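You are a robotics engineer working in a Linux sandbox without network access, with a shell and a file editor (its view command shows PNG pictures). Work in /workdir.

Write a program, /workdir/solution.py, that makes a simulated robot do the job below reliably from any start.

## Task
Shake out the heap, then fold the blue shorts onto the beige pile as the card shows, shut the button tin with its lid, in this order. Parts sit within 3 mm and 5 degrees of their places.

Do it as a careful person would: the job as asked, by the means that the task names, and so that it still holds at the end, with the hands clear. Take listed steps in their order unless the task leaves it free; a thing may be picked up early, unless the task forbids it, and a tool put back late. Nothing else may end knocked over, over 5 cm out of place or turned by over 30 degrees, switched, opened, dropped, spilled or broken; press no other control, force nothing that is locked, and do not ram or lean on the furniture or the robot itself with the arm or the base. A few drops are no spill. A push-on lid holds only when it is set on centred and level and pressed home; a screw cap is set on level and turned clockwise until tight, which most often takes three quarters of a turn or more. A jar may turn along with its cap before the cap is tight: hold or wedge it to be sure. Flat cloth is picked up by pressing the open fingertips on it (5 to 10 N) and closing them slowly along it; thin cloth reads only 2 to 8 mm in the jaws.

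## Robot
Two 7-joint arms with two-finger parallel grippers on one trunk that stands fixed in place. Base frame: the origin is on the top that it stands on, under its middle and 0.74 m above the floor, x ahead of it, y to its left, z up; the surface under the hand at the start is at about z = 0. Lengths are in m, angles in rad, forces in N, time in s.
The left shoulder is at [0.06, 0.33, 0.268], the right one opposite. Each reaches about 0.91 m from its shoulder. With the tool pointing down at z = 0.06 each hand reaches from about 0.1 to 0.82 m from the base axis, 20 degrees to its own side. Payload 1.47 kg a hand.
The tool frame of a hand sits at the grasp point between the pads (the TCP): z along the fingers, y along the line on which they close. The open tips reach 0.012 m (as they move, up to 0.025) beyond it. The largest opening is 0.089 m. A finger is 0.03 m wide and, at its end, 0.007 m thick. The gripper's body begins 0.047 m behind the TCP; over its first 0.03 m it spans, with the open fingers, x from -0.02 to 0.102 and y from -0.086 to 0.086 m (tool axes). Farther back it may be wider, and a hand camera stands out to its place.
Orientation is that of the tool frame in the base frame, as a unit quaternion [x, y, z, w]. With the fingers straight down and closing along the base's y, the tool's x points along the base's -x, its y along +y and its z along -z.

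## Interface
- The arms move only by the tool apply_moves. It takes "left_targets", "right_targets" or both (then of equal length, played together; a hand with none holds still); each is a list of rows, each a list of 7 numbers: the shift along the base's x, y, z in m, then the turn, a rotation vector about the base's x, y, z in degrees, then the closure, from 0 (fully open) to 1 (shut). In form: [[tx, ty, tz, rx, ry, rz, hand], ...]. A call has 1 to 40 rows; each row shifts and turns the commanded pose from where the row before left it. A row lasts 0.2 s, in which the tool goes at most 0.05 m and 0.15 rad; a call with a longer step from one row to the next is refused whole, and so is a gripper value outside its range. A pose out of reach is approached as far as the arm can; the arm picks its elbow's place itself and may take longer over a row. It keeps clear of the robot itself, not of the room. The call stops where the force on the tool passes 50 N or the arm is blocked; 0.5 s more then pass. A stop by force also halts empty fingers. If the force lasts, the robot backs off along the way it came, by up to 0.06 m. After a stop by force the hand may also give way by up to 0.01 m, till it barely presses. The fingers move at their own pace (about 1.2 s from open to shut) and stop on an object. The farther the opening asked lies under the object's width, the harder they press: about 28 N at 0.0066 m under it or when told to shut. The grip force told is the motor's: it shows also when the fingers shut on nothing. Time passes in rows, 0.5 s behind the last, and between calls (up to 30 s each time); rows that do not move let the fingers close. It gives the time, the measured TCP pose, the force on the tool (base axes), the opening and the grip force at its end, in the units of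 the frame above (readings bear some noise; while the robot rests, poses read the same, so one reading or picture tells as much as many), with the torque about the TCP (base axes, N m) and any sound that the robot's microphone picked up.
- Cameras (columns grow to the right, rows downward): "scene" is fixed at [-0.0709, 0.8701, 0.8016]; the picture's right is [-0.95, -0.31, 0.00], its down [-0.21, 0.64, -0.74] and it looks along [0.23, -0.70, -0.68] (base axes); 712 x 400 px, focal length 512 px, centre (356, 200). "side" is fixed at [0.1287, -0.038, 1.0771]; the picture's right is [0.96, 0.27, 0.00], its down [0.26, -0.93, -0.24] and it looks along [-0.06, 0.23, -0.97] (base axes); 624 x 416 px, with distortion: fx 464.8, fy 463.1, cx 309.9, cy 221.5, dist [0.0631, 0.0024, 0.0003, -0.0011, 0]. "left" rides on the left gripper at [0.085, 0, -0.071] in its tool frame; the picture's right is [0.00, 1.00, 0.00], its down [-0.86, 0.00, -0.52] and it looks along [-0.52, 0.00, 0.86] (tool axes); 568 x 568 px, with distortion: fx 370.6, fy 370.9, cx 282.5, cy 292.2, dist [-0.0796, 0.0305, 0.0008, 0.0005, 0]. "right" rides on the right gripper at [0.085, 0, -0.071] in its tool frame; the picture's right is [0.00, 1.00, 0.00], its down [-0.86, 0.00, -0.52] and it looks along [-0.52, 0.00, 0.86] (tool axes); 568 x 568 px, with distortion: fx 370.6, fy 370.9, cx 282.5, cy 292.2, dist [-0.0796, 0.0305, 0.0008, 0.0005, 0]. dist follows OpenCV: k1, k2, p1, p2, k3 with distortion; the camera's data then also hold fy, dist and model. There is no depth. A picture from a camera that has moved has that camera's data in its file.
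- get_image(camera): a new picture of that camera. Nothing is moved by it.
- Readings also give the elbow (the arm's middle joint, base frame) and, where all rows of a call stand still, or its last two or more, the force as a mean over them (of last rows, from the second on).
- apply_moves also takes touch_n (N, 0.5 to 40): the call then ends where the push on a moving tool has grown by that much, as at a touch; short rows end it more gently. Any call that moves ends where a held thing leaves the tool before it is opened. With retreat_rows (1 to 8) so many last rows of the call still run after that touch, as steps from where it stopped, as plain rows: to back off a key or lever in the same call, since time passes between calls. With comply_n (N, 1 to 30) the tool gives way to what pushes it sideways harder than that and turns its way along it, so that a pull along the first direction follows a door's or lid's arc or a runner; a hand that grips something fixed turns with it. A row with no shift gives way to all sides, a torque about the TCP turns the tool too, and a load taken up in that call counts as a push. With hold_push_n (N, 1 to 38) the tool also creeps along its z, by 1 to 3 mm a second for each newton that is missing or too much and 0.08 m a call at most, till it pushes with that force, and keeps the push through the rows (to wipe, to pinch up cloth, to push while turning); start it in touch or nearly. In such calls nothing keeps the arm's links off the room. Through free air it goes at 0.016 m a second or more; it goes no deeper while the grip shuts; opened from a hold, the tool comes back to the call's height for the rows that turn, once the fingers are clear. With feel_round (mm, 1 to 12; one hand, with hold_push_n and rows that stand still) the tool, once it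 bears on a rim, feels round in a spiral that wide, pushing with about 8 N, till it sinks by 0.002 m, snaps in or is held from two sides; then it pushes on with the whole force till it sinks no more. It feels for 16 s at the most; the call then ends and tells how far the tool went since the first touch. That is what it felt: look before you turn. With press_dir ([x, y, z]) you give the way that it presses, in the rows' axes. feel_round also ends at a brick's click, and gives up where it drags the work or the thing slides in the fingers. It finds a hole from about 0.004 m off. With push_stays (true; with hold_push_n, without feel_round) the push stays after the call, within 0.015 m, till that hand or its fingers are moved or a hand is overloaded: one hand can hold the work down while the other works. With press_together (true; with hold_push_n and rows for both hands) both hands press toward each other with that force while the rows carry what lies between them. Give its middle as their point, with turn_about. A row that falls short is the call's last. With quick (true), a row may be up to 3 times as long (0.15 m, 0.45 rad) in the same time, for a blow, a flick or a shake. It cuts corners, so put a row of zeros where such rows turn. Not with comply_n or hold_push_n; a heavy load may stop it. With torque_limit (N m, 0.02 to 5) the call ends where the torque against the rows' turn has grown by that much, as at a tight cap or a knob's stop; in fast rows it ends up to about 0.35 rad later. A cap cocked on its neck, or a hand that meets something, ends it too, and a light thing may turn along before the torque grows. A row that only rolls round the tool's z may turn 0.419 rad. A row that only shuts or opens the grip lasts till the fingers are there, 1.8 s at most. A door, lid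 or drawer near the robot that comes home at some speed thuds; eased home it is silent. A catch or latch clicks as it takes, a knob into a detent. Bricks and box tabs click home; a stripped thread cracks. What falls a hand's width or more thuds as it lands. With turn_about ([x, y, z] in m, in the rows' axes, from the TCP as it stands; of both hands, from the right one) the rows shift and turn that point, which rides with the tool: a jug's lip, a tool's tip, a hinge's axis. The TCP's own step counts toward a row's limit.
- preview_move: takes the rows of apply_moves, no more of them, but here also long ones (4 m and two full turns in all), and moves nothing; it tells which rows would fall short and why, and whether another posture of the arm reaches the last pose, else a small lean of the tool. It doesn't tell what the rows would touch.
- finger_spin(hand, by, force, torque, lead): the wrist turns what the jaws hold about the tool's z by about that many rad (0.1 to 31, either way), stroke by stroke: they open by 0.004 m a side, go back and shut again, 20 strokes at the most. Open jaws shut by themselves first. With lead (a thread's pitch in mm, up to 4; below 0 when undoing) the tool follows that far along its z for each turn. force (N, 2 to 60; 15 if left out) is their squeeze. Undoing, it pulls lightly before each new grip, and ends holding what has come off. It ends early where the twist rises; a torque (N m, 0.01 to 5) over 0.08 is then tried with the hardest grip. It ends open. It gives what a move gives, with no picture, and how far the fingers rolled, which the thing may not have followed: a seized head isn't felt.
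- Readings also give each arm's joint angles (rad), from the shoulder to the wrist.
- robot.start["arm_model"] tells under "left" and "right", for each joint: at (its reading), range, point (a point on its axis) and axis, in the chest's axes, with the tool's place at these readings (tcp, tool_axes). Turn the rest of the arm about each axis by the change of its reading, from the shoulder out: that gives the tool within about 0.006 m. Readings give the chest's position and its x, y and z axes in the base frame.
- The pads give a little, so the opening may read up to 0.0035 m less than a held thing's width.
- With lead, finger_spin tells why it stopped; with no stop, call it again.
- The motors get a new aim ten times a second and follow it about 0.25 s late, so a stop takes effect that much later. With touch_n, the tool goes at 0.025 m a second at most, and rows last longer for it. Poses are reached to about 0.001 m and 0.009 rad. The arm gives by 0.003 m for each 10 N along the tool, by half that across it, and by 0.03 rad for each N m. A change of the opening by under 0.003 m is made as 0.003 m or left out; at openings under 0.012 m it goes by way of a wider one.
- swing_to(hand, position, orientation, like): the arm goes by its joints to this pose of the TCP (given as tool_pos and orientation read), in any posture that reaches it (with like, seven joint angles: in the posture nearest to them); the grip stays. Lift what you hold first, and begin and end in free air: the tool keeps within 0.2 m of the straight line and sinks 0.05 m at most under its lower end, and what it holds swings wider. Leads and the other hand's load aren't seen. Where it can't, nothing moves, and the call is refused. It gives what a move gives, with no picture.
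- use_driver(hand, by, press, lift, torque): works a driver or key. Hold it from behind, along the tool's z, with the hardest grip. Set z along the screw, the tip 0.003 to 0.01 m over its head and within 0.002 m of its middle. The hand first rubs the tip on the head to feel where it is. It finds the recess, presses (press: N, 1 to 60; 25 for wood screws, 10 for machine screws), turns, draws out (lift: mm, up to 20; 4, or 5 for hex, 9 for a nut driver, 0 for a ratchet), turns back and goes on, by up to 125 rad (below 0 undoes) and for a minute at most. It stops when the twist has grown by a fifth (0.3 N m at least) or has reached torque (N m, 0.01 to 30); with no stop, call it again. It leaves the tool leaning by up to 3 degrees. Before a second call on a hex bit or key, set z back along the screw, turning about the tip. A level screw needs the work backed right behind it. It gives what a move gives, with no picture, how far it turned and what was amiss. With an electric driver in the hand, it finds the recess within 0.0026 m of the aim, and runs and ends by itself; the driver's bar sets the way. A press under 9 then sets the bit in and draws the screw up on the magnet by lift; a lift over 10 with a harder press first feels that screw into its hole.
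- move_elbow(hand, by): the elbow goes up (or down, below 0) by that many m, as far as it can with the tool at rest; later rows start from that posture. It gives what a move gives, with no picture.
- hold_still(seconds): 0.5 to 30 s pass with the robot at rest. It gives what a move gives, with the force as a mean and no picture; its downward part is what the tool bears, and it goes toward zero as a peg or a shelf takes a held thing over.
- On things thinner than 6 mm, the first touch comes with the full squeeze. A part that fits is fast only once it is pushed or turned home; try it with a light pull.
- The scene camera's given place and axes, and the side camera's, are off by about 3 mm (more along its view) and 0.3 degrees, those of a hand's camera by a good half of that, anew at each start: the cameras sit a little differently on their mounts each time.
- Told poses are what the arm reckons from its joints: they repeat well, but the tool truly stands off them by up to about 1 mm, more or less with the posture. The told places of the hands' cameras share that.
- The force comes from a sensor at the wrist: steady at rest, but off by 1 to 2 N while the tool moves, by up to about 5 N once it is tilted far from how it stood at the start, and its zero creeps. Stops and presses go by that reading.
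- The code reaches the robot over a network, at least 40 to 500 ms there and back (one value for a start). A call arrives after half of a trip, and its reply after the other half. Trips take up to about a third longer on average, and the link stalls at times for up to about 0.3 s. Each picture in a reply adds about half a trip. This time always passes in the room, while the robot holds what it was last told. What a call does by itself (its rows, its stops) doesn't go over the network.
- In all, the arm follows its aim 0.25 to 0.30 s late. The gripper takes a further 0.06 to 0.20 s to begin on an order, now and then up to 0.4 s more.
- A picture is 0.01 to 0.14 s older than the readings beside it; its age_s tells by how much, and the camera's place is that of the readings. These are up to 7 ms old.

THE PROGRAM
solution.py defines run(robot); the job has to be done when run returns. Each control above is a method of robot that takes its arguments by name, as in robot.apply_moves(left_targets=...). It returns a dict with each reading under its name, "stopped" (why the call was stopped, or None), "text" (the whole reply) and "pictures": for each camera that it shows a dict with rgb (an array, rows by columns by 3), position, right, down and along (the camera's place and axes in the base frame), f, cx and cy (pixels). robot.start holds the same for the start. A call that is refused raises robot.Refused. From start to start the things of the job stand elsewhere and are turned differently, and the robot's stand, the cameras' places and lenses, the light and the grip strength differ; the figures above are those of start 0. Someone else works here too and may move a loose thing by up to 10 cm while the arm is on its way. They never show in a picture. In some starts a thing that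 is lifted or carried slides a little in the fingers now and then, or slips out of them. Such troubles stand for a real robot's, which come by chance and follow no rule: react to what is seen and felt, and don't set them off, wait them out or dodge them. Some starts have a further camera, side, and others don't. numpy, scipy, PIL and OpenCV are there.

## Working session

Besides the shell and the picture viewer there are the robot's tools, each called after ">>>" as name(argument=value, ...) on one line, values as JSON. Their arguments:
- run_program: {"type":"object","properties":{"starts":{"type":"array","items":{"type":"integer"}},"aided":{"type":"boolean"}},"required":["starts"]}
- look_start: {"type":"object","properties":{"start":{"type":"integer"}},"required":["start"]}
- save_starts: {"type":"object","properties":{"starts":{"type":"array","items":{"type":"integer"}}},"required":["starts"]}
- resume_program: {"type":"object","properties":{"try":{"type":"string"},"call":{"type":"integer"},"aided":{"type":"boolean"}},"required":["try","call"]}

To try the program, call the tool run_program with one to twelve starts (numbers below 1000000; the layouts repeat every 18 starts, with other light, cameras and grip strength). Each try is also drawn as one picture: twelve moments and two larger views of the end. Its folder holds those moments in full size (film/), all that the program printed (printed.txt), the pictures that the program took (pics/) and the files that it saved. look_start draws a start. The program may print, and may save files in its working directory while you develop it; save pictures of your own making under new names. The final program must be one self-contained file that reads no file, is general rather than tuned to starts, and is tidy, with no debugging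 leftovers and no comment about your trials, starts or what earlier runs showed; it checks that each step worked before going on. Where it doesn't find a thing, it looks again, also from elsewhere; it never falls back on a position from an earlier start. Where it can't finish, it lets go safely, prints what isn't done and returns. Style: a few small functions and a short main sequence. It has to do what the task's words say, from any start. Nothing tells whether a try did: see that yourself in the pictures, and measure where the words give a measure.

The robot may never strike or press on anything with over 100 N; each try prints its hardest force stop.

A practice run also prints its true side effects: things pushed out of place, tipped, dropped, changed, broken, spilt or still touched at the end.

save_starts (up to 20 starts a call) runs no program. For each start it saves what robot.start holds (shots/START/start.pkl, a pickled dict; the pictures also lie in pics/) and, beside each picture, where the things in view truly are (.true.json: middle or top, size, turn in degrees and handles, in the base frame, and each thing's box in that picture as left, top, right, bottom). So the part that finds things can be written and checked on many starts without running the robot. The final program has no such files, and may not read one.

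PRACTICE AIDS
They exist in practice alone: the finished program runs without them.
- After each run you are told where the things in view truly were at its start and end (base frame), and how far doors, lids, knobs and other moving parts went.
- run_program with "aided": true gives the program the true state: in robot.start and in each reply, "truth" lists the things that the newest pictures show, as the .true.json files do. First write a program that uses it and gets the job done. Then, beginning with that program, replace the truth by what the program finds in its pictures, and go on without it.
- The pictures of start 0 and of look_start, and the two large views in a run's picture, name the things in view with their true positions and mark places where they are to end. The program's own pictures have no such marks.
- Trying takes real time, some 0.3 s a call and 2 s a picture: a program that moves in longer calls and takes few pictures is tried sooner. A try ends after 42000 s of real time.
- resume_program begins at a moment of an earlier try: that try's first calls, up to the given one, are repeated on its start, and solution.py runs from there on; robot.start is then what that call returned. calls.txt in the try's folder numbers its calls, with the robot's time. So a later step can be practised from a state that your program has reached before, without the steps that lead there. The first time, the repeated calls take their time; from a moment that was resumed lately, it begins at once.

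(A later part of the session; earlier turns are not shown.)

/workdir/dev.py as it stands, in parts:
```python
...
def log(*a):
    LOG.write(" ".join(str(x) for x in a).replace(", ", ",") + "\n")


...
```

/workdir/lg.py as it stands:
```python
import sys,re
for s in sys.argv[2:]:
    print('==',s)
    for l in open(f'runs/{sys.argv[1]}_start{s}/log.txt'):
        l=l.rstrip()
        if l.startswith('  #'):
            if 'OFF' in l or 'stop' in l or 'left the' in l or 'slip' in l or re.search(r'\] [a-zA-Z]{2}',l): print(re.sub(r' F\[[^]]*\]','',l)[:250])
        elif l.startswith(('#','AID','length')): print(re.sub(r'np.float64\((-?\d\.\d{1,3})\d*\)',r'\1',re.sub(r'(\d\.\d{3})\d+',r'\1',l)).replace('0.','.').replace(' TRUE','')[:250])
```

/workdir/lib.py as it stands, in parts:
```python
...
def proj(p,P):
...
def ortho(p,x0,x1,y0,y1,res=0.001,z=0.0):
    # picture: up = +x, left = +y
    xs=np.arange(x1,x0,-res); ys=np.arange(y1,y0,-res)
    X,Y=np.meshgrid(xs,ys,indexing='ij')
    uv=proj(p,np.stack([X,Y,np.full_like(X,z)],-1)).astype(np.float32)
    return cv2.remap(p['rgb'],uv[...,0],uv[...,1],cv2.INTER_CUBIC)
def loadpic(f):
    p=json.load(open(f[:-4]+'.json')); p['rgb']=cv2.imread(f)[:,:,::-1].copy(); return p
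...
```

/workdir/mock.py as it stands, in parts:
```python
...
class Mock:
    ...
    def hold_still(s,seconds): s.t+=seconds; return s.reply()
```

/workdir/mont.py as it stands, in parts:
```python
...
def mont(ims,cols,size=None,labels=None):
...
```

```bash
cd /workdir; python3 lg.py 012 0 3; cat mont.py ov.py; cat lib.py
```

```text
== 0
  #10 t23.9 r374 | r [0.372,-0.08,0.031] w5.9 OFF [0.001,0.001,-0.057] 0.01 q[-1.03,-1.05,1.7,2.4,1.28,1.12,0.83]
#15 hang right [.348,-.051,.838] bottom .296 [[.429,.01,.643],[.383,-.014,.288],[.299,.051,.421],[.406,-.003,.707]] neck [.383,.045,.596] open .1 top .845
#19 hang right [.349,-.051,.722] bottom .148 [[.42,.002,.512],[.373,-.027,.163],[.284,.038,.295],[.397,-.011,.576]] neck [.372,.042,.467] open .1 top .728
#21 tip [.356,-.024,.194] n89248 [[.421,.001,.512],[.375,-.027,.163],[.285,.036,.294],[.398,-.012,.576]] neck [.372,.041,.467] open .11 top .728
#23 before grip [.356,-.024,.194] w88.8 [[.417,-.005,.511],[.376,-.032,.173],[.294,.037,.295],[.396,-.015,.576]] neck [.376,.038,.467] open .1 top .728
#25 gripped [.356,-.024,.194] w3.3 [[.416,-.004,.511],[.355,-.02,.169],[.291,.035,.295],[.395,-.014,.576]] neck [.375,.036,.467] open .1 top .728
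length .529 holder [.227,.554,.44,.158] free [.323,.026,.134,.384]
#30 hang left [.35,.08,.84] bottom .192 [[.363,.104,.202],[.367,.098,.834],[.269,.015,.441],[.29,.014,.232]] neck [.304,.157,.35] open .12 top .85
#32 tip [.375,.166,.238] n101429 [[.394,.095,.201],[.367,.098,.834],[.292,.0,.441],[.307,.022,.23]] neck [.294,.15,.348] open .12 top .85
AID tip [.383,.095,.242]
#34 before grip [.382,.094,.24] w88.4 [[.37,.089,.216],[.367,.098,.834],[.286,-.006,.443],[.311,.035,.27]] neck [.277,.153,.351] open .11 top .85
#36 gripped [.382,.094,.24] w5.0 [[.378,.122,.217],[.367,.098,.834],[.284,-.01,.444],[.314,.036,.265]] neck [.265,.149,.352] open .11 top .85
length .601 holder [.625,.025,.411,.578] free [.036,.595,.249,.093]
#39 spread  [[.328,-.23,.583],[.33,.324,.616],[.272,.267,.215],[.28,-.093,.167]] neck [.321,.086,.171] open .16 top .641
#42 laid held  [[.594,-.231,.033],[.599,.323,.066],[.195,.27,.013],[.168,-.099,.032]] neck [.172,.079,.002] open .67 top .09
#46 open origin [.182,.093] angle -7.0 fit=.944 waist=.360 [[.503,-.228,-.086],[.507,.281,-.162],[.203,.273,.013],[.169,-.095,.033]] neck [.176,.082,.002] open .62 top .055
  #50 t108.6 r2676 | l [0.187,-0.085,0.032] w6.3 OFF [0.001,-0.001,-0.012] 0.01 q[1.22,0.24,0.05,2.39,-0.02,0.51,1.16] | r [0.408,-0.172,0.066] w2.3 OFF [0.002,0.001,-0.009] 0.01 q[0.38,0.02,0.04,2.56,0.0,0.56,0.55]
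#53 leg held  [[.533,.173,-.106],[.503,.291,-.162],[.206,.269,.015],[.209,.241,.026]] neck [.174,.089,.008] open .34 top .046
#58 doubled origin [.178,.136] angle -12.3 fit=.974 down=.228 outs={'right': .020,'left': .222} [[.524,.233,-.138],[.492,.311,-.17],[.214,.316,.01],[.217,.289,.024]] neck [.173,.131,.009] open .34 top .03
  #60 t131.5 r3120 | l [0.449,0.307,0.029] w8.3 OFF [0.002,0.002,-0.009] 0.01 q[-0.03,0.15,0.09,2.54,-0.02,0.46,1.43] | r [0.405,0.109,0.031] w7.6
  #62 t136.4 r3229 | l [0.351,0.342,0.417] w7.6 OFF [-0.01,-0.033,-0.003] 0.01 q[-0.07,-0.57,0.02,2.01,0.0,1.7,1.3] | r [0.305,0.128,0.416] w2.6 stopped in row 1 (left hand): the force on the tool changed by as much as was asked; the commanded pose n
#64 stretched span=.212 [[.383,.334,.166],[.344,.034,.008],[.318,.067,.082],[.287,.281,.189]] neck [.21,.144,.188] open .14 top .405
#67 over pile  [[.319,-.183,.141],[.281,-.369,.059],[.297,-.441,.062],[.238,-.252,.17]] neck [.185,-.394,.162] open .13 top .386
#71 on pile  [[.224,-.159,.047],[.286,-.379,.053],[.225,-.425,.004],[.229,-.249,.065]] neck [.199,-.406,.072] open .35 top .081
#76 done pile [.162,-.409] -4.25 [[.224,-.159,.047],[.285,-.379,.053],[.225,-.425,.004],[.229,-.248,.064]] neck [.197,-.405,.071] open .36 top .081
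== 3
  #10 t19.7 r251 | r [0.185,0.202,0.029] w6.3 OFF [0.001,0.002,-0.02] 0.01 q[-0.97,-0.83,2.19,1.87,0.87,0.92,1.82]
#15 hang right [.35,-.052,.837] bottom .204 [[.397,.01,.645],[.424,-.055,.274],[.302,-.077,.401],[.381,-.041,.691]] neck [.325,-.01,.576] open .11 top .842
#17 tip [.348,-.2,.254] n60834 [[.399,.009,.644],[.429,-.061,.274],[.304,-.075,.4],[.382,-.041,.69]] neck [.324,-.009,.576] open .11 top .841
#19 before grip [.348,-.2,.255] w88.8 [[.399,.006,.643],[.431,-.081,.282],[.308,-.081,.4],[.384,-.044,.69]] neck [.325,-.013,.575] open .11 top .841
#21 gripped [.348,-.2,.254] w.0 [[.399,.005,.643],[.43,-.082,.281],[.309,-.081,.4],[.384,-.045,.69]] neck [.327,-.013,.575] open .11 top .841
#26 hang right [.349,-.051,.836] bottom .276 [[.399,.008,.643],[.465,-.073,.268],[.312,-.09,.398],[.386,-.043,.69]] neck [.328,-.016,.573] open .12 top .841
#30 hang right [.349,-.052,.74] bottom .152 [[.387,-.002,.543],[.416,-.083,.166],[.279,-.095,.309],[.373,-.05,.592]] neck [.308,-.021,.481] open .11 top .744
#32 tip [.423,-.106,.186] n108364 [[.391,.0,.544],[.426,-.074,.167],[.284,-.084,.308],[.375,-.049,.592]] neck [.312,-.014,.482] open .11 top .744
#34 before grip [.423,-.105,.187] w88.8 [[.39,-.005,.543],[.422,-.088,.192],[.282,-.085,.309],[.375,-.052,.592]] neck [.311,-.015,.482] open .12 top .745
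#36 gripped [.423,-.105,.186] w1.5 [[.39,-.005,.543],[.422,-.082,.191],[.284,-.086,.309],[.375,-.052,.592]] neck [.311,-.016,.482] open .12 top .745
length .562 holder [.207,.555,.438,.151] free [.372,.024,.186,.412]
#41 hang left [.35,.081,.84] bottom .128 [[.329,.036,.167],[.336,.099,.85],[.226,.099,.398],[.268,.043,.198]] neck [.37,.143,.313] open .12 top .859
#43 tip [.33,.082,.182] n121972 [[.345,.091,.167],[.336,.099,.85],[.256,.137,.395],[.273,.114,.204]] neck [.409,.154,.319] open .1 top .858
#45 before grip [.329,.081,.179] w88.8 [[.345,.047,.203],[.336,.099,.85],[.23,.155,.402],[.272,.023,.214]] neck [.373,.123,.311] open .12 top .858
#47 gripped [.329,.081,.178] w1.5 [[.331,.051,.185],[.336,.099,.85],[.224,.099,.398],[.271,.023,.213]] neck [.363,.132,.311] open .11 top .859
length .662 holder [.656,.025,.46,.635] free [.031,.672,.244,.089]
#50 spread  [[.329,-.292,.648],[.33,.284,.648],[.298,.184,.183],[.31,-.189,.202]] neck [.32,-.011,.174] open .15 top .657
#53 laid held  [[.602,-.292,.097],[.6,.285,.098],[.165,.184,.007],[.19,-.178,.015]] neck [.174,-.012,.002] open .69 top .107
#57 open origin [.176,.005] angle .6 fit=.937 waist=.354 [[.514,-.265,-.148],[.526,.259,-.148],[.173,.188,.008],[.193,-.177,.016]] neck [.173,-.01,.001] open .64 top .053
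  #61 t113.9 r2827 | l [0.205,-0.173,0.039] w4.1 | r [0.436,-0.24,0.066] w2.2 OFF [0.003,-0.0,-0.008] 0.01 q[0.25,0.02,-0.02,2.55,-0.0,0.56,0.22]
#64 leg held  [[.577,.148,-.094],[.53,.262,-.147],[.174,.18,.007],[.184,.158,.021]] neck [.171,-.003,.015] open .36 top .049
#69 doubled origin [.186,.009] angle 2.6 fit=.921 down=.275 outs={'right': .032,'left': .218} [[.568,.214,-.127],[.516,.285,-.148],[.177,.192,.006],[.183,.201,.016]] neck [.176,.013,.018] open .35 top .047
  #71 t136.1 r3269 | l [0.451,0.241,0.031] w4.8 | r [0.458,0.057,0.031] w7.0 OFF [-0.001,0.003,-0.008] 0.01 q[0.2,0.66,0.63,1.87,-0.54,0.77,2.65]
  #73 t140.3 r3361 | l [0.348,0.246,0.417] w4.8 OFF [-0.001,-0.04,-0.003] 0.01 q[1.06,-0.65,-0.47,1.98,-0.28,1.75,2.25] | r [0.357,0.049,0.415] w6.7 stopped in row 1 (left hand): the force on the tool changed by as much as was asked; the commanded po
#75 stretched span=.190 [[.41,.223,.214],[.423,.088,.084],[.303,.104,.082],[.309,.221,.15]] neck [.285,.038,.122] open .13 top .416
#78 over pile  [[.357,-.283,.193],[.36,-.4,.063],[.248,-.423,.054],[.253,-.285,.128]] neck [.216,-.457,.104] open .12 top .392
#82 on pile  [[.305,-.276,.041],[.28,-.377,.042],[.154,-.408,.018],[.201,-.271,.051]] neck [.175,-.453,.052] open .3 top .09
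#87 done pile [.186,-.463] .25 [[.305,-.276,.042],[.28,-.377,.042],[.153,-.408,.016],[.201,-.27,.051]] neck [.173,-.452,.05] open .31 top .091
import sys,pickle,numpy as np,cv2
def mont(ims,cols,size=None,labels=None):
    out=[]
    for i,im in enumerate(ims):
        if size: 
            s=min(size[0]/im.shape[1],size[1]/im.shape[0])
            r=cv2.resize(im,None,fx=s,fy=s,interpolation=cv2.INTER_AREA if s<1 else cv2.INTER_CUBIC)
            t=np.zeros((size[1],size[0],3),np.uint8); t[:r.shape[0],:r.shape[1]]=r[:size[1],:size[0]]; im=t
        im=np.ascontiguousarray(im)
        if labels: cv2.putText(im,str(labels[i]),(4,16),0,0.55,(255,255,255),2)
        out.append(im)
    while len(out)%cols: out.append(np.zeros_like(out[0]))
    return np.vstack([np.hstack(out[i:i+cols]) for i in range(0,len(out),cols)])
if __name__=='__main__':
    # mont.py out cols w h files...
    o,c,w,h=sys.argv[1],int(sys.argv[2]),int(sys.argv[3]),int(sys.argv[4])
    fs=sys.argv[5:]
    cv2.imwrite(o,mont([cv2.imread(f) for f in fs],c,(w,h),['/'.join(f.split('/')[-3:])[-30:] for f in fs]))
from lib import *
import sys
def view(f,box,res=0.0005,z=0.005,enh=True):
    p=loadpic(f); x0,x1,y0,y1=box
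    o=ortho(p,x0,x1,y0,y1,res,z).astype(np.float32)
    if enh:
        g=np.log(o.mean(2)+5); d=cv2.GaussianBlur(g,(0,0),0.0007/res)-cv2.GaussianBlur(g,(0,0),0.005/res)
        m=o[...,2]>o[...,0]
        o=o*np.exp(np.clip(d,-0.15,0.15)*2.5*m)[...,None]*(115/np.median(o[m]) if m.any() else 1)
    o=np.ascontiguousarray(np.clip(o,0,255).astype(np.uint8)[...,::-1])
    for x in np.arange(np.ceil(x0*20)/20,x1,0.05):
        for y in np.arange(np.ceil(y0*20)/20,y1,0.05): cv2.circle(o,(int((y1-y)/res),int((x1-x)/res)),1,(255,255,255),-1)
    for x in np.arange(np.ceil(x0*10)/10,x1,0.1): cv2.putText(o,'%.1f'%x,(2,int((x1-x)/res)+4),0,0.4,(255,255,255))
    for y in np.arange(np.ceil(y0*10)/10,y1,0.1): cv2.putText(o,'%.1f'%y,(int((y1-y)/res)-10,o.shape[0]-4),0,0.4,(255,255,255))
    return o
if __name__=='__main__':
    box=eval(sys.argv[1]); res=float(sys.argv[2]); cols=int(sys.argv[3]); fs=sys.argv[4:]
    cv2.imwrite('v/a.png',mont([view(f,box,res) for f in fs],cols,None,[f[5:].replace('pics/','') for f in fs]))
import pickle,json,glob,numpy as np,cv2
from mont import mont
def proj(p,P):
    P=np.asarray(P,float); d=P-np.asarray(p['position'])
    x=d@np.asarray(p['right']);y=d@np.asarray(p['down']);z=d@np.asarray(p['along'])
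    z=np.where(z<1e-3,1e-3,z)
    x=x/z;y=y/z
    if 'dist' in p:
        k1,k2,p1,p2,k3=p['dist']; r=np.minimum(x*x+y*y,4); s=1+k1*r+k2*r*r+k3*r**3
        x,y=x*s+2*p1*x*y+p2*(r+2*x*x), y*s+p1*(r+2*y*y)+2*p2*x*y
    return np.stack([p['cx']+p['f']*x,p['cy']+p.get('fy',p['f'])*y],-1)
def ortho(p,x0,x1,y0,y1,res=0.001,z=0.0):
    # picture: up = +x, left = +y
    xs=np.arange(x1,x0,-res); ys=np.arange(y1,y0,-res)
    X,Y=np.meshgrid(xs,ys,indexing='ij')
    uv=proj(p,np.stack([X,Y,np.full_like(X,z)],-1)).astype(np.float32)
    return cv2.remap(p['rgb'],uv[...,0],uv[...,1],cv2.INTER_CUBIC)
def loadpic(f):
    p=json.load(open(f[:-4]+'.json')); p['rgb']=cv2.imread(f)[:,:,::-1].copy(); return p
def starts(n=18): return [pickle.load(open(f'shots/{i}/start.pkl','rb')) for i in range(n)]
```

```bash
cd /workdir; d=runs/012_start0/pics; python3 mont.py v/a.png 4 480 300 $d/050_scene.png $d/054_scene.png $d/059_left.png $d/060_right.png $d/068_scene.png $d/069_side.png $d/074_left.png $d/075_right.png $d/081_scene.png $d/082_side.png $d/084_scene.png $d/085_side.png $d/088_scene.png $d/089_side.png $d/092_right.png $d/097_right.png
```

```text
(no output)
```

View /workdir/v/a.png

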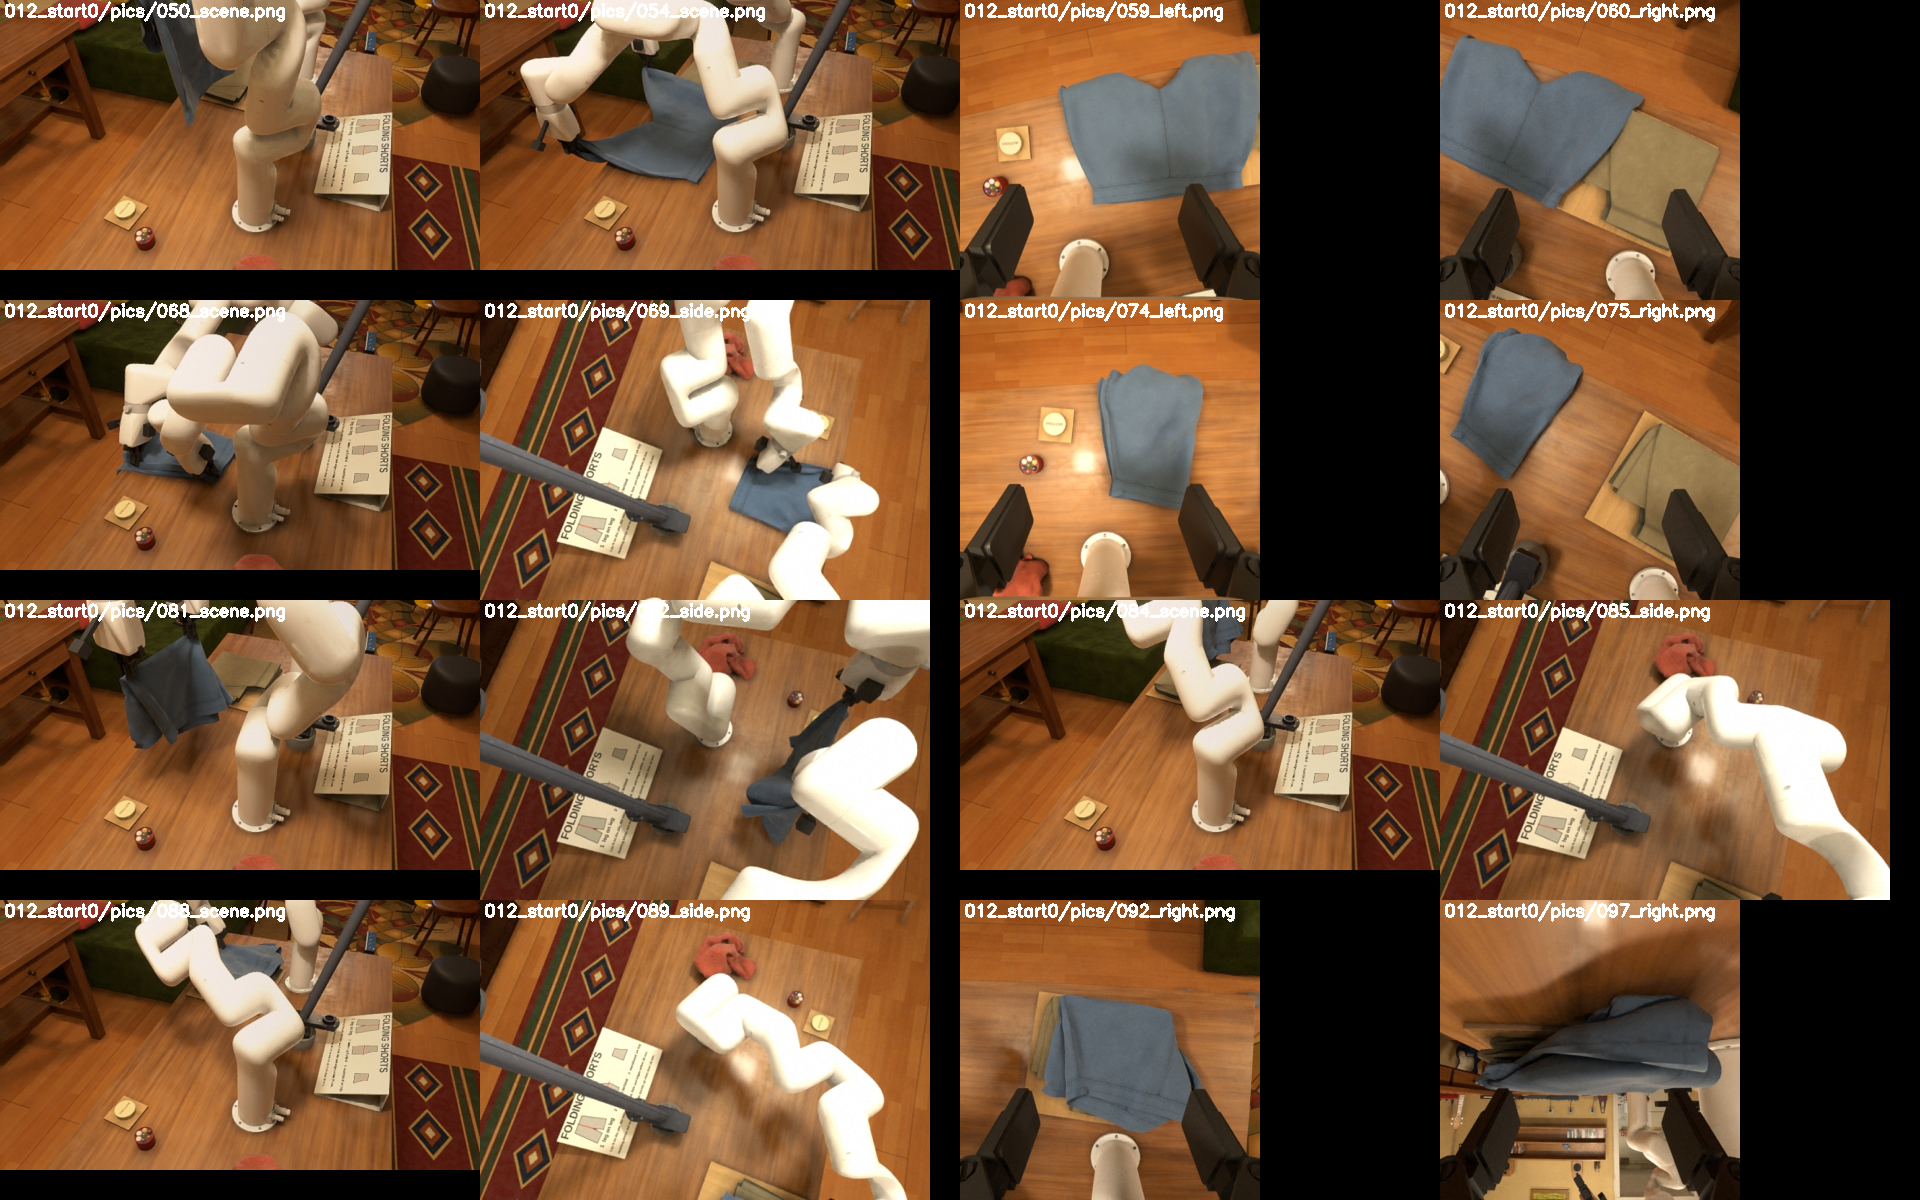

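```bash
cd /workdir; for s in 0 3 8 9; do echo == $s; grep -E "^#" runs/012_start$s/log.txt | cut -c1-40 | tail -8 | tr '\n' ';'; echo; ls runs/012_start$s/pics/*.png | xargs -n1 basename | tail -16 | tr '\n' ' '; echo; done; python3 lg.py 012 8 9 | grep -v -E "hang|tip|grip|length"
```

```text
== 0
#42 laid held  TRUE [[0.594,-0.231,0.033;#46 open origin [0.182,0.093] angle -7.0;#53 leg held  TRUE [[0.533,0.173,-0.106];#58 doubled origin [0.178,0.136] angle -;#64 stretched span=0.2125622565769305 TR;#67 over pile  TRUE [[0.319,-0.183,0.141;#71 on pile  TRUE [[0.224,-0.159,0.047],;#76 done pile [0.162,-0.409] -4.25 TRUE ;
059_left.png 060_right.png 068_scene.png 069_side.png 074_left.png 075_right.png 081_scene.png 082_side.png 084_scene.png 085_side.png 088_scene.png 089_side.png 092_right.png 094_left.png 095_scene.png 097_right.png 
== 3
#53 laid held  TRUE [[0.602,-0.292,0.097;#57 open origin [0.176,0.005] angle 0.6 ;#64 leg held  TRUE [[0.577,0.148,-0.094];#69 doubled origin [0.186,0.009] angle 2;#75 stretched span=0.19065853655511628 T;#78 over pile  TRUE [[0.357,-0.283,0.193;#82 on pile  TRUE [[0.305,-0.276,0.041],;#87 done pile [0.186,-0.463] 0.25 TRUE [;
071_left.png 072_right.png 080_scene.png 081_side.png 086_left.png 087_right.png 093_scene.png 094_side.png 096_scene.png 097_side.png 100_scene.png 101_side.png 104_right.png 105_left.png 106_scene.png 108_right.png 
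== 8
#38 laid held  TRUE [[0.601,-0.317,0.082;#42 open origin [0.208,-0.019] angle -8.;#49 leg held  TRUE [[0.589,0.172,-0.144];#54 doubled origin [0.2,0.003] angle -4.;#60 stretched span=0.2130042465341711 TR;#63 over pile  TRUE [[0.298,-0.273,0.149;#67 on pile  TRUE [[0.235,-0.266,0.056],;#72 done pile [0.201,-0.523] 3.5 TRUE [[;
052_left.png 053_right.png 061_scene.png 062_side.png 067_left.png 068_right.png 075_scene.png 076_side.png 078_scene.png 079_side.png 082_scene.png 083_side.png 087_right.png 088_left.png 089_scene.png 091_right.png 
== 9
#27 laid held  TRUE [[0.601,-0.323,0.071;#31 open origin [0.185,-0.045] angle 3.0;#38 leg held  TRUE [[0.536,0.035,-0.012];#43 doubled origin [0.186,-0.013] angle ;#49 stretched span=0.20948672812959968 T;#52 over pile  TRUE [[0.364,-0.314,0.247;#56 on pile  TRUE [[0.359,-0.319,0.041],;#61 done pile [0.154,-0.494] -7.0 TRUE [;
038_left.png 039_right.png 047_scene.png 048_side.png 053_left.png 054_right.png 061_scene.png 062_side.png 064_scene.png 065_side.png 068_scene.png 069_side.png 072_right.png 073_left.png 074_scene.png 076_right.png 
== 8
  #10 t19.3 r263 | l [0.308,0.161,0.029] w2.8 OFF [0.001,-0.0,-0.02] 0.01 q[0.66,-0.1,-0.06,2.86,-0.01,0.37,1.73]
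#35 spread  [[.331,-.316,.631],[.354,.227,.571],[.326,.119,.151],[.298,-.244,.169]] neck [.346,-.076,.138] open .19 top .644
#38 laid held  [[.601,-.317,.082],[.607,.209,.02],[.268,.105,.001],[.196,-.216,.009]] neck [.256,-.048,.002] open .7 top .095
#42 open origin [.208,-.019] angle -8.7 fit=.840 waist=.370 [[.521,-.302,-.108],[.507,.21,-.122],[.269,.105,.001],[.196,-.216,.01]] neck [.256,-.048,.002] open .64 top .056
  #46 t87.7 r2126 | l [0.206,-0.207,0.034] w5.2 OFF [0.002,0.002,-0.01] 0.02 q[1.57,0.58,-0.29,1.86,0.22,0.74,1.01] | r [0.428,-0.278,0.065] w2.4 OFF [0.002,-0.0,-0.009] 0.00 q[0.1,-0.01,0.04,2.6,0.0,0.56,0.29]
#49 leg held  [[.589,.172,-.144],[.508,.215,-.121],[.273,.097,.001],[.253,.143,.017]] neck [.272,.011,.021] open .33 top .053
#54 doubled origin [.2,.003] angle -4.0 fit=.928 down=.244 outs={'right': .020,'left': .233} [[.536,.215,-.184],[.492,.222,-.125],[.279,.103,.001],[.259,.182,.024]] neck [.279,.024,.02] open .34 top .03
  #56 t107.7 r2473 | l [0.461,0.215,0.031] w3.2 OFF [0.001,-0.004,-0.008] 0.02 q[0.42,0.2,-0.13,2.46,0.06,0.46,1.73] | r [0.443,0.008,0.031] w6.8
#60 stretched span=.213 [[.384,.233,.161],[.41,.045,.073],[.367,-.02,.124],[.32,.193,.177]] neck [.283,.04,.226] open .14 top .407
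#63 over pile  [[.298,-.273,.149],[.344,-.492,.049],[.312,-.552,.109],[.257,-.321,.171]] neck [.233,-.473,.207] open .15 top .391
#67 on pile  [[.235,-.266,.056],[.275,-.503,.041],[.207,-.55,.001],[.263,-.332,.073]] neck [.301,-.485,.079] open .33 top .083
#72 done pile [.201,-.523] 3.5 [[.234,-.267,.054],[.275,-.503,.041],[.207,-.55,.001],[.262,-.331,.073]] neck [.3,-.485,.078] open .33 top .081
== 9
  #10 t17.4 r232 | l [0.31,0.165,0.028] w7.7 OFF [0.001,-0.0,-0.021] 0.01 q[0.72,-0.09,-0.15,2.86,-0.02,0.37,1.72]
#24 spread  [[.331,-.323,.621],[.339,.213,.578],[.312,.109,.164],[.301,-.256,.195]] neck [.333,-.085,.166] open .16 top .654
#27 laid held  [[.601,-.323,.071],[.602,.215,.026],[.168,.122,.004],[.221,-.218,.01]] neck [.255,-.047,.002] open .69 top .109
#31 open origin [.185,-.045] angle 3.0 fit=.925 waist=.338 [[.52,-.3,-.148],[.52,.196,-.131],[.173,.125,.004],[.225,-.219,.009]] neck [.255,-.047,.002] open .62 top .054
  #35 t73.1 r1873 | l [0.22,-0.225,0.038] w3.2 OFF [0.0,-0.001,-0.037] 0.01 q[1.85,0.73,-0.65,1.76,0.56,0.85,0.99] | r [0.456,-0.288,0.068] w3.5
#38 leg held  [[.536,.035,-.012],[.515,.212,-.134],[.175,.133,.006],[.202,.08,.011]] neck [.26,-.036,.002] open .35 top .039
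#43 doubled origin [.186,-.013] angle 1.9 fit=.938 down=.275 outs={'right': .026,'left': .222} [[.537,.069,-.015],[.516,.241,-.134],[.174,.168,.004],[.202,.114,.021]] neck [.256,-.003,.002] open .35 top .039
#49 stretched span=.209 [[.429,.145,.283],[.434,.03,.097],[.364,.049,.071],[.281,.113,.133]] neck [.313,-.029,.202] open .15 top .408
#52 over pile  [[.364,-.314,.247],[.327,-.51,.072],[.264,-.476,.047],[.209,-.39,.106]] neck [.191,-.524,.187] open .16 top .393
#56 on pile  [[.359,-.319,.041],[.257,-.5,.041],[.247,-.494,.041],[.18,-.389,.069]] neck [.231,-.538,.063] open .27 top .1
#61 done pile [.154,-.494] -7.0 [[.359,-.319,.041],[.257,-.5,.041],[.247,-.494,.041],[.177,-.389,.068]] neck [.228,-.537,.062] open .27 top .1
```

```bash
cd /workdir; cat > crop.py <<'E'
import sys,cv2
from mont import mont
# crop.py cols scale x0,y0,x1,y1 files
c=int(sys.argv[1]); s=float(sys.argv[2]); x0,y0,x1,y1=eval(sys.argv[3]); fs=sys.argv[4:]
import numpy as np
def g(f):
    im=cv2.imread(f)[y0:y1,x0:x1]; im=cv2.resize(im,None,fx=s,fy=s,interpolation=cv2.INTER_CUBIC)
    return (255*(im/255.)**0.7).astype(np.uint8)
cv2.imwrite('v/a.png',mont([g(f) for f in fs],c,None,[f[5:].replace('pics/','') for f in fs]))
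E
python3 crop.py 4 1.9 130,0,380,260 runs/012_start0/pics/081_scene.png runs/012_start3/pics/093_scene.png runs/012_start8/pics/075_scene.png runs/012_start9/pics/061_scene.png; cp v/a.png v/b.png; python3 ov.py 0.1,0.6,-0.1,0.42 0.0011 4 runs/012_start0/pics/074_left.png runs/012_start3/pics/086_left.png runs/012_start8/pics/067_left.png runs/012_start9/pics/053_left.png; python3 -c "
import cv2,numpy as np
a=cv2.imread('v/a.png');b=cv2.imread('v/b.png');w=max(a.shape[1],b.shape[1])
p=lambda i:np.pad(i,((0,0),(0,w-i.shape[1]),(0,0)))
cv2.imwrite('v/a.png',np.vstack([p(a),p(b)]))"
```

```text
(no output)
```

View /workdir/v/a.png

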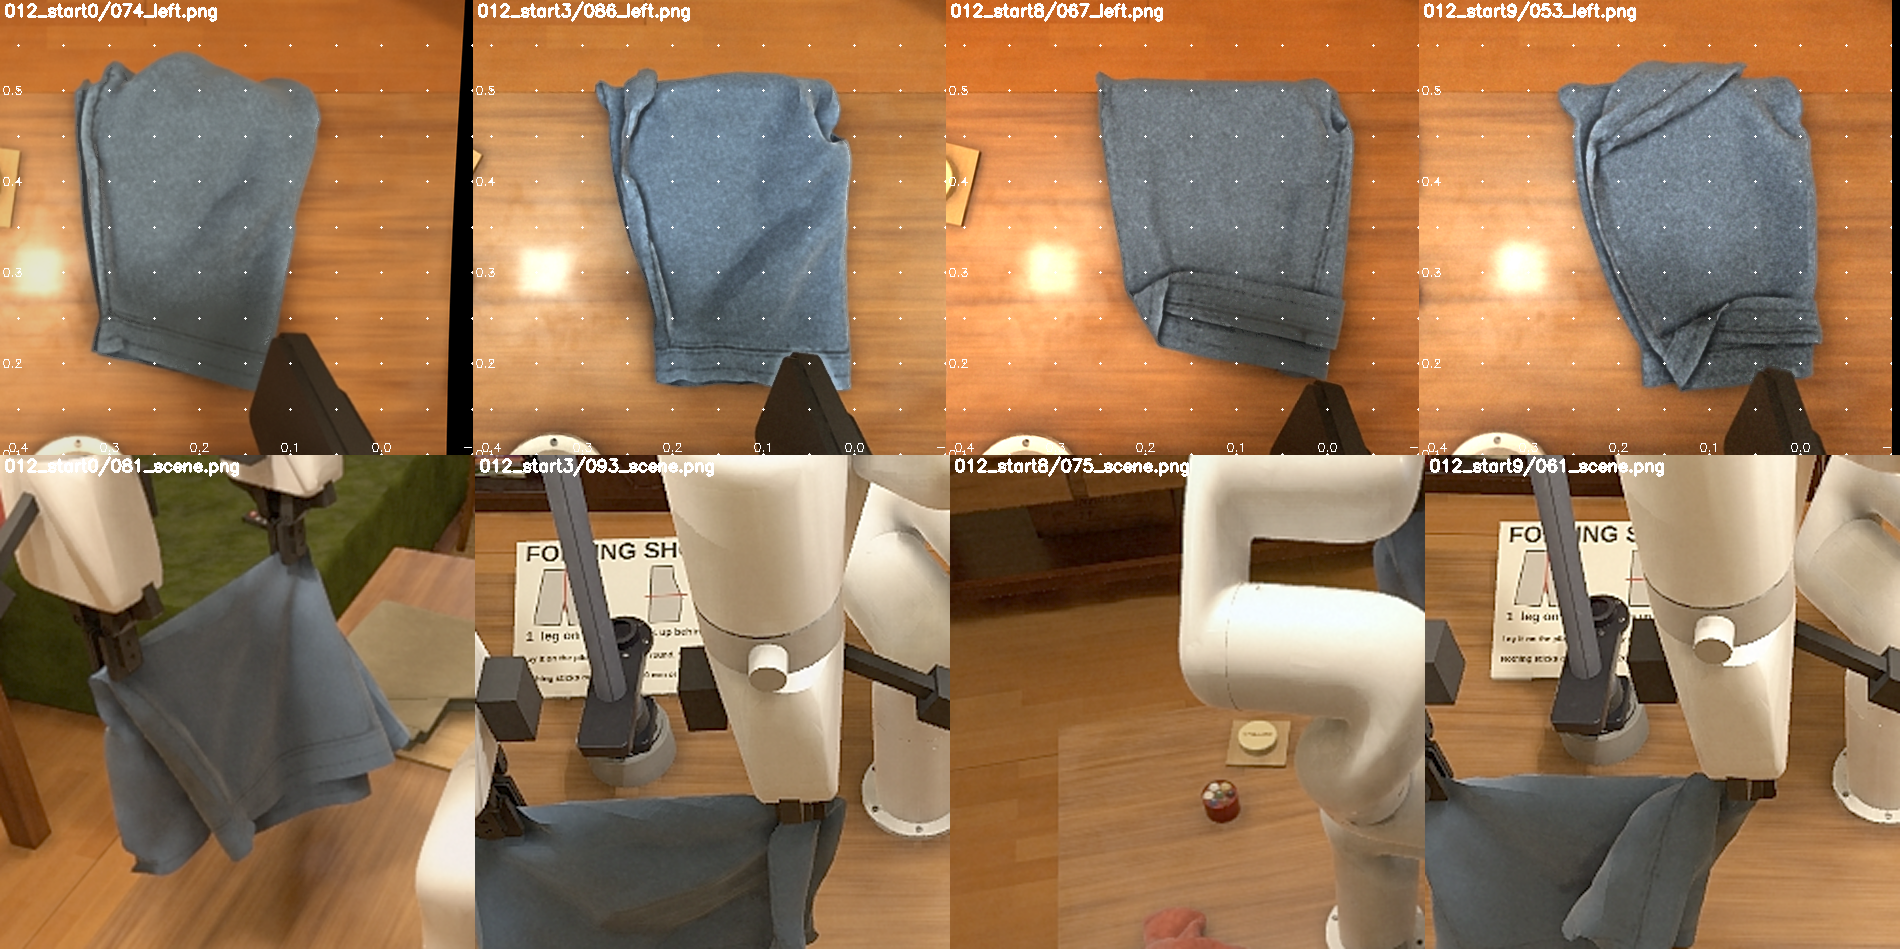

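```bash
cd /workdir; cp solution.py old/sol012.py; cat > solution.py <<'E'
import time
def run(robot):
    print("begin", time.time() % 10000)
    for _ in range(3):
        robot.hold_still(seconds=3)
    print("end", time.time() % 10000)
E
python3 lg.py 012 17 4 | grep -v -E "hang|tip|grip|length"; sed -n 1,12p runs/012_start3/calls.txt | cut -c1-150; sed -n 66,72p runs/012_start3/calls.txt | cut -c1-150
```

```text
== 17
  #10 t22.1 r261 | l [0.307,0.159,0.029] w2.3 OFF [0.0,-0.001,-0.02] 0.00 q[0.7,-0.09,-0.1,2.85,-0.03,0.38,1.74]
#24 spread  [[.33,-.297,.638],[.349,.271,.56],[.309,.135,.166],[.282,-.226,.2]] neck [.335,-.059,.166] open .21 top .657
#27 laid held  [[.6,-.297,.089],[.582,.28,.015],[.17,.154,.007],[.182,-.209,.025]] neck [.175,-.04,.002] open .74 top .111
#31 open origin [.174,-.027] angle .6 fit=.949 waist=.354 [[.508,-.277,-.139],[.504,.252,-.094],[.174,.156,.008],[.186,-.21,.025]] neck [.175,-.039,.002] open .66 top .05
#38 leg held  [[.489,-.223,.035],[.505,.251,-.093],[.173,.15,.009],[.187,.125,.024]] neck [.174,-.04,.004] open .47 top .049
#42 half  [[.482,-.193,.039],[.504,.249,-.099],[.175,.191,.008],[.184,.158,.03]] neck [.158,.0,.005] open .47 top .045
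  #44 t108.4 r2496 | l [0.184,0.138,0.032] w2.6 OFF [0.0,-0.0,-0.012] 0.01 q[1.14,-0.33,-0.2,3.04,-0.13,0.49,2.65] | r [0.186,-0.001,0.033] w3.3 OFF [-0.0,0.001,-0.01] 0.00 q[-0.34,-1.51,1.54,2.54,1.52,1.54,1.83]
#49 waist hold span=.142 [[.472,.122,.064],[.458,-.076,.012],[.343,.093,.399],[.413,.168,.532]] neck [.417,.017,.541] open .17 top .571
== 4
  #10 t18.8 r273 | l [0.308,0.163,0.029] w2.9 OFF [0.001,-0.0,-0.02] 0.01 q[0.69,-0.1,-0.11,2.86,-0.02,0.37,1.72]
#24 spread  [[.332,-.312,.606],[.322,.227,.567],[.325,.099,.163],[.283,-.259,.199]] neck [.342,-.098,.157] open .19 top .643
#27 laid held  [[.601,-.312,.056],[.574,.24,.026],[.207,.106,.001],[.2,-.236,.019]] neck [.274,-.067,.002] open .69 top .096
#31 open origin [.19,-.062] angle -1.4 fit=.927 waist=.332 [[.515,-.293,-.146],[.504,.221,-.1],[.209,.106,.001],[.202,-.238,.021]] neck [.274,-.067,.002] open .63 top .057
  #34 t65.0 r1575 | l [0.213,-0.215,0.146] w88.7 OFF [0.002,0.013,0.006] 0.02 q[0.99,0.42,0.36,1.76,-0.2,0.99,1.4] left hand out of reach,approached as far as the arm can: row 6 (row 6: the arm would meet the other arm; short by 0.016 m and 0.017 rad
  #35 t67.1 r1583 | l [0.213,-0.214,0.147] w39.6 OFF [0.002,0.014,0.073] 0.02 q[0.99,0.41,0.36,1.77,-0.19,0.99,1.4] left hand out of reach,approached as far as the arm can: row 1 (row 1: the arm would meet the other arm; short by 0.015 m and 0.017 ra
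  #36 t73.4 r1606 | l [0.213,-0.214,0.09] w0.0 OFF [0.001,0.0,-0.057] 0.01 q[1.0,0.5,0.34,1.81,-0.22,0.87,1.42]
1 2.8 s swing_to
2 6.4 s swing_to
3 7.3 s apply_moves
4 7.5 s get_image
5 9.1 s apply_moves
6 9.2 s get_image
7 9.5 s get_image
8 11.0 s apply_moves
9 14.6 s apply_moves
10 19.7 s apply_moves
11 21.0 s apply_moves
12 27.4 s apply_moves
66 124.4 s apply_moves
67 126.9 s apply_moves
68 127.0 s get_image
69 127.3 s get_image
70 130.1 s apply_moves
71 136.1 s apply_moves
72 138.8 s apply_moves
```

>>> resume_program(try="012_start3", call=1, aided=true)

```text
start 3: the program ran to its end; ended at 14 s after 3 calls; force stops 0; side effects: none; picture: runs/013_start3/film.png
truly, at the start (base frame, m): blue shorts middle [0.277, 0.072, 0.029], its own corners (two of the hem, then the upper outer ends) [[0.23, 0.101, 0.001], [0.251, 0.007, 0.001], [0.265, -0.029, 0.036], [0.233, 0.074, 0.003]], the middle of its top edge [0.295, -0.014, 0.042], 20% lying open; red button tin middle [0.289, 0.449, 0.018], turned 63.0 degrees; button tin lid middle [0.411, 0.467, 0.016], turned 61.0 degrees; red band t-shirt middle [0.023, 0.573, 0.037], its own corners (two of the hem, then the upper outer ends) [[-0.036, 0.547, 0.001], [0.015, 0.594, 0.001], [0.129, 0.561, 0.006], [0.049, 0.532, 0.001]], the middle of its top edge [0.035, 0.559, 0.076], 16% lying open
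truly, at the end (base frame, m): blue shorts middle [0.277, 0.072, 0.029], its own corners (two of the hem, then the upper outer ends) [[0.23, 0.101, 0.001], [0.251, 0.007, 0.001], [0.265, -0.029, 0.036], [0.233, 0.074, 0.003]], the middle of its top edge [0.295, -0.014, 0.042], 20% lying open; red button tin middle [0.289, 0.449, 0.018], turned 63.0 degrees; button tin lid middle [0.411, 0.467, 0.016], turned 61.0 degrees; folded shorts middle [0.323, -0.311, 0.032], turned 90.0 degrees; folded shorts middle [0.317, -0.305, 0.016], turned 88.0 degrees; red band t-shirt middle [0.023, 0.573, 0.037], its own corners (two of the hem, then the upper outer ends) [[-0.036, 0.547, 0.001], [0.015, 0.594, 0.001], [0.129, 0.561, 0.006], [0.049, 0.532, 0.001]], the middle of its top edge [0.035, 0.559, 0.076], 16% lying open; linen board middle [0.318, -0.308, 0.004], turned 89.0 degrees
begin 276.0314304828644
end 313.12854766845703
```

>>> resume_program(try="012_start0", call=1, aided=true)

```text
start 0: the program ran to its end; ended at 15 s after 3 calls; force stops 0; side effects: none; picture: runs/014_start0/film.png
truly, at the start (base frame, m): blue shorts middle [0.283, 0.048, 0.029], its own corners (two of the hem, then the upper outer ends) [[0.33, 0.019, 0.001], [0.309, 0.113, 0.001], [0.295, 0.149, 0.036], [0.327, 0.046, 0.003]], the middle of its top edge [0.265, 0.134, 0.042], 20% lying open; red button tin middle [0.3, 0.502, 0.018], turned 54.0 degrees; button tin lid middle [0.396, 0.44, 0.016], turned 83.0 degrees; lid mat middle [0.396, 0.44, 0.004], turned 83.0 degrees
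truly, at the end (base frame, m): blue shorts middle [0.283, 0.048, 0.029], its own corners (two of the hem, then the upper outer ends) [[0.33, 0.019, 0.001], [0.309, 0.113, 0.001], [0.295, 0.149, 0.036], [0.327, 0.046, 0.003]], the middle of its top edge [0.265, 0.134, 0.042], 20% lying open; red button tin middle [0.3, 0.502, 0.018], turned 54.0 degrees; button tin lid middle [0.396, 0.44, 0.016], turned 83.0 degrees; folded shorts middle [0.309, -0.264, 0.032], turned 86.0 degrees; lid mat middle [0.396, 0.44, 0.004], turned 83.0 degrees; folded shorts middle [0.304, -0.259, 0.016], turned 83.0 degrees; linen board middle [0.304, -0.261, 0.004], turned 85.0 degrees
begin 389.920955657959
end 424.4891617298126
```

```bash
cd /workdir; cat > dual.py <<'E'
# dual.py box res cols  left.png,right.png ... : stitched ortho
from lib import *
import sys
def view(fs,box,res,z=0.005):
    x0,x1,y0,y1=box
    xs=np.arange(x1,x0,-res); ys=np.arange(y1,y0,-res); X,Y=np.meshgrid(xs,ys,indexing='ij')
    o=None;best=np.full(X.shape,9.)
    for f in fs:
        p=loadpic(f); im=ortho(p,x0,x1,y0,y1,res,z).astype(np.float32)
        uv=proj(p,np.stack([X,Y,np.full_like(X,z)],-1)); x=(uv[...,0]-p['cx'])/p['f']; y=(uv[...,1]-p['cy'])/p['f']
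        d=np.hypot(X-p['position'][0],Y-p['position'][1])+(~(((abs(x)<.34)|(y<.12))&(y<.68)&(abs(x)<.74)&(y>-.76)))*2
        m=im[...,2]>im[...,0]
        if m.any(): im*=115/np.median(im[m])
        if o is None:o=im.copy()
        o[d<best]=im[d<best]; best=np.minimum(best,d)
    g=np.log(o.mean(2)+5); d=cv2.GaussianBlur(g,(0,0),0.0007/res)-cv2.GaussianBlur(g,(0,0),0.005/res)
    o=o*np.exp(np.clip(d,-0.15,0.15)*2*(o[...,2]>o[...,0]))[...,None]
    o=np.ascontiguousarray(np.clip(o,0,255).astype(np.uint8)[...,::-1])
    for x in np.arange(np.ceil(x0*20)/20,x1,0.05):
        for y in np.arange(np.ceil(y0*20)/20,y1,0.05): cv2.circle(o,(int((y1-y)/res),int((x1-x)/res)),1,(255,255,255),-1)
    for x in np.arange(np.ceil(x0*10)/10,x1,0.1): cv2.putText(o,'%.1f'%x,(2,int((x1-x)/res)+4),0,0.4,(255,255,255))
    for y in np.arange(np.ceil(y0*10)/10,y1,0.1): cv2.putText(o,'%.1f'%y,(int((y1-y)/res)-10,o.shape[0]-4),0,0.4,(255,255,255))
    return o
if __name__=='__main__':
    box=eval(sys.argv[1]); res=float(sys.argv[2]); cols=int(sys.argv[3]); fs=sys.argv[4:]
    cv2.imwrite('v/a.png',mont([view(f.split(','),box,res) for f in fs],cols,None,[f.split(',')[0][5:].replace('pics/','') for f in fs]))
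E
cat > pn.py <<'E'
# pn.py run start tag [k]: picture files taken at the call before the log line with this tag
import sys,re,glob
def calls(d):
    return [l.split()[-1] for l in open(d+'/calls.txt')]
def picmap(d):
    fs=sorted(f for f in glob.glob(d+'/pics/*.png') if not f.split('/')[-1].startswith('000'))
    idx=[i+1 for i,c in enumerate(calls(d)) if c=='get_image']
    return dict(zip(idx[-len(fs):],fs))
def find(d,tag,k=2):
    m=picmap(d); out=[]
    for l in open(d+'/log.txt'):
        if l.startswith('#') and l.split(' ',1)[1].startswith(tag):
            n=int(l.split()[0][1:]); out.append([m[i] for i in sorted(m) if i<=n][-k:])
    return out
if __name__=='__main__':
    k=int(sys.argv[3])
    for s in sys.argv[4:]:
        for fs in find(f'runs/{sys.argv[1]}_start{s}',sys.argv[2],k): print(','.join(fs))
E
python3 dual.py 0.1,0.58,-0.4,0.4 0.0013 3 $(python3 pn.py 012 open 2 0 2 3 4 8 9 17)
```

```text
(no output)
```

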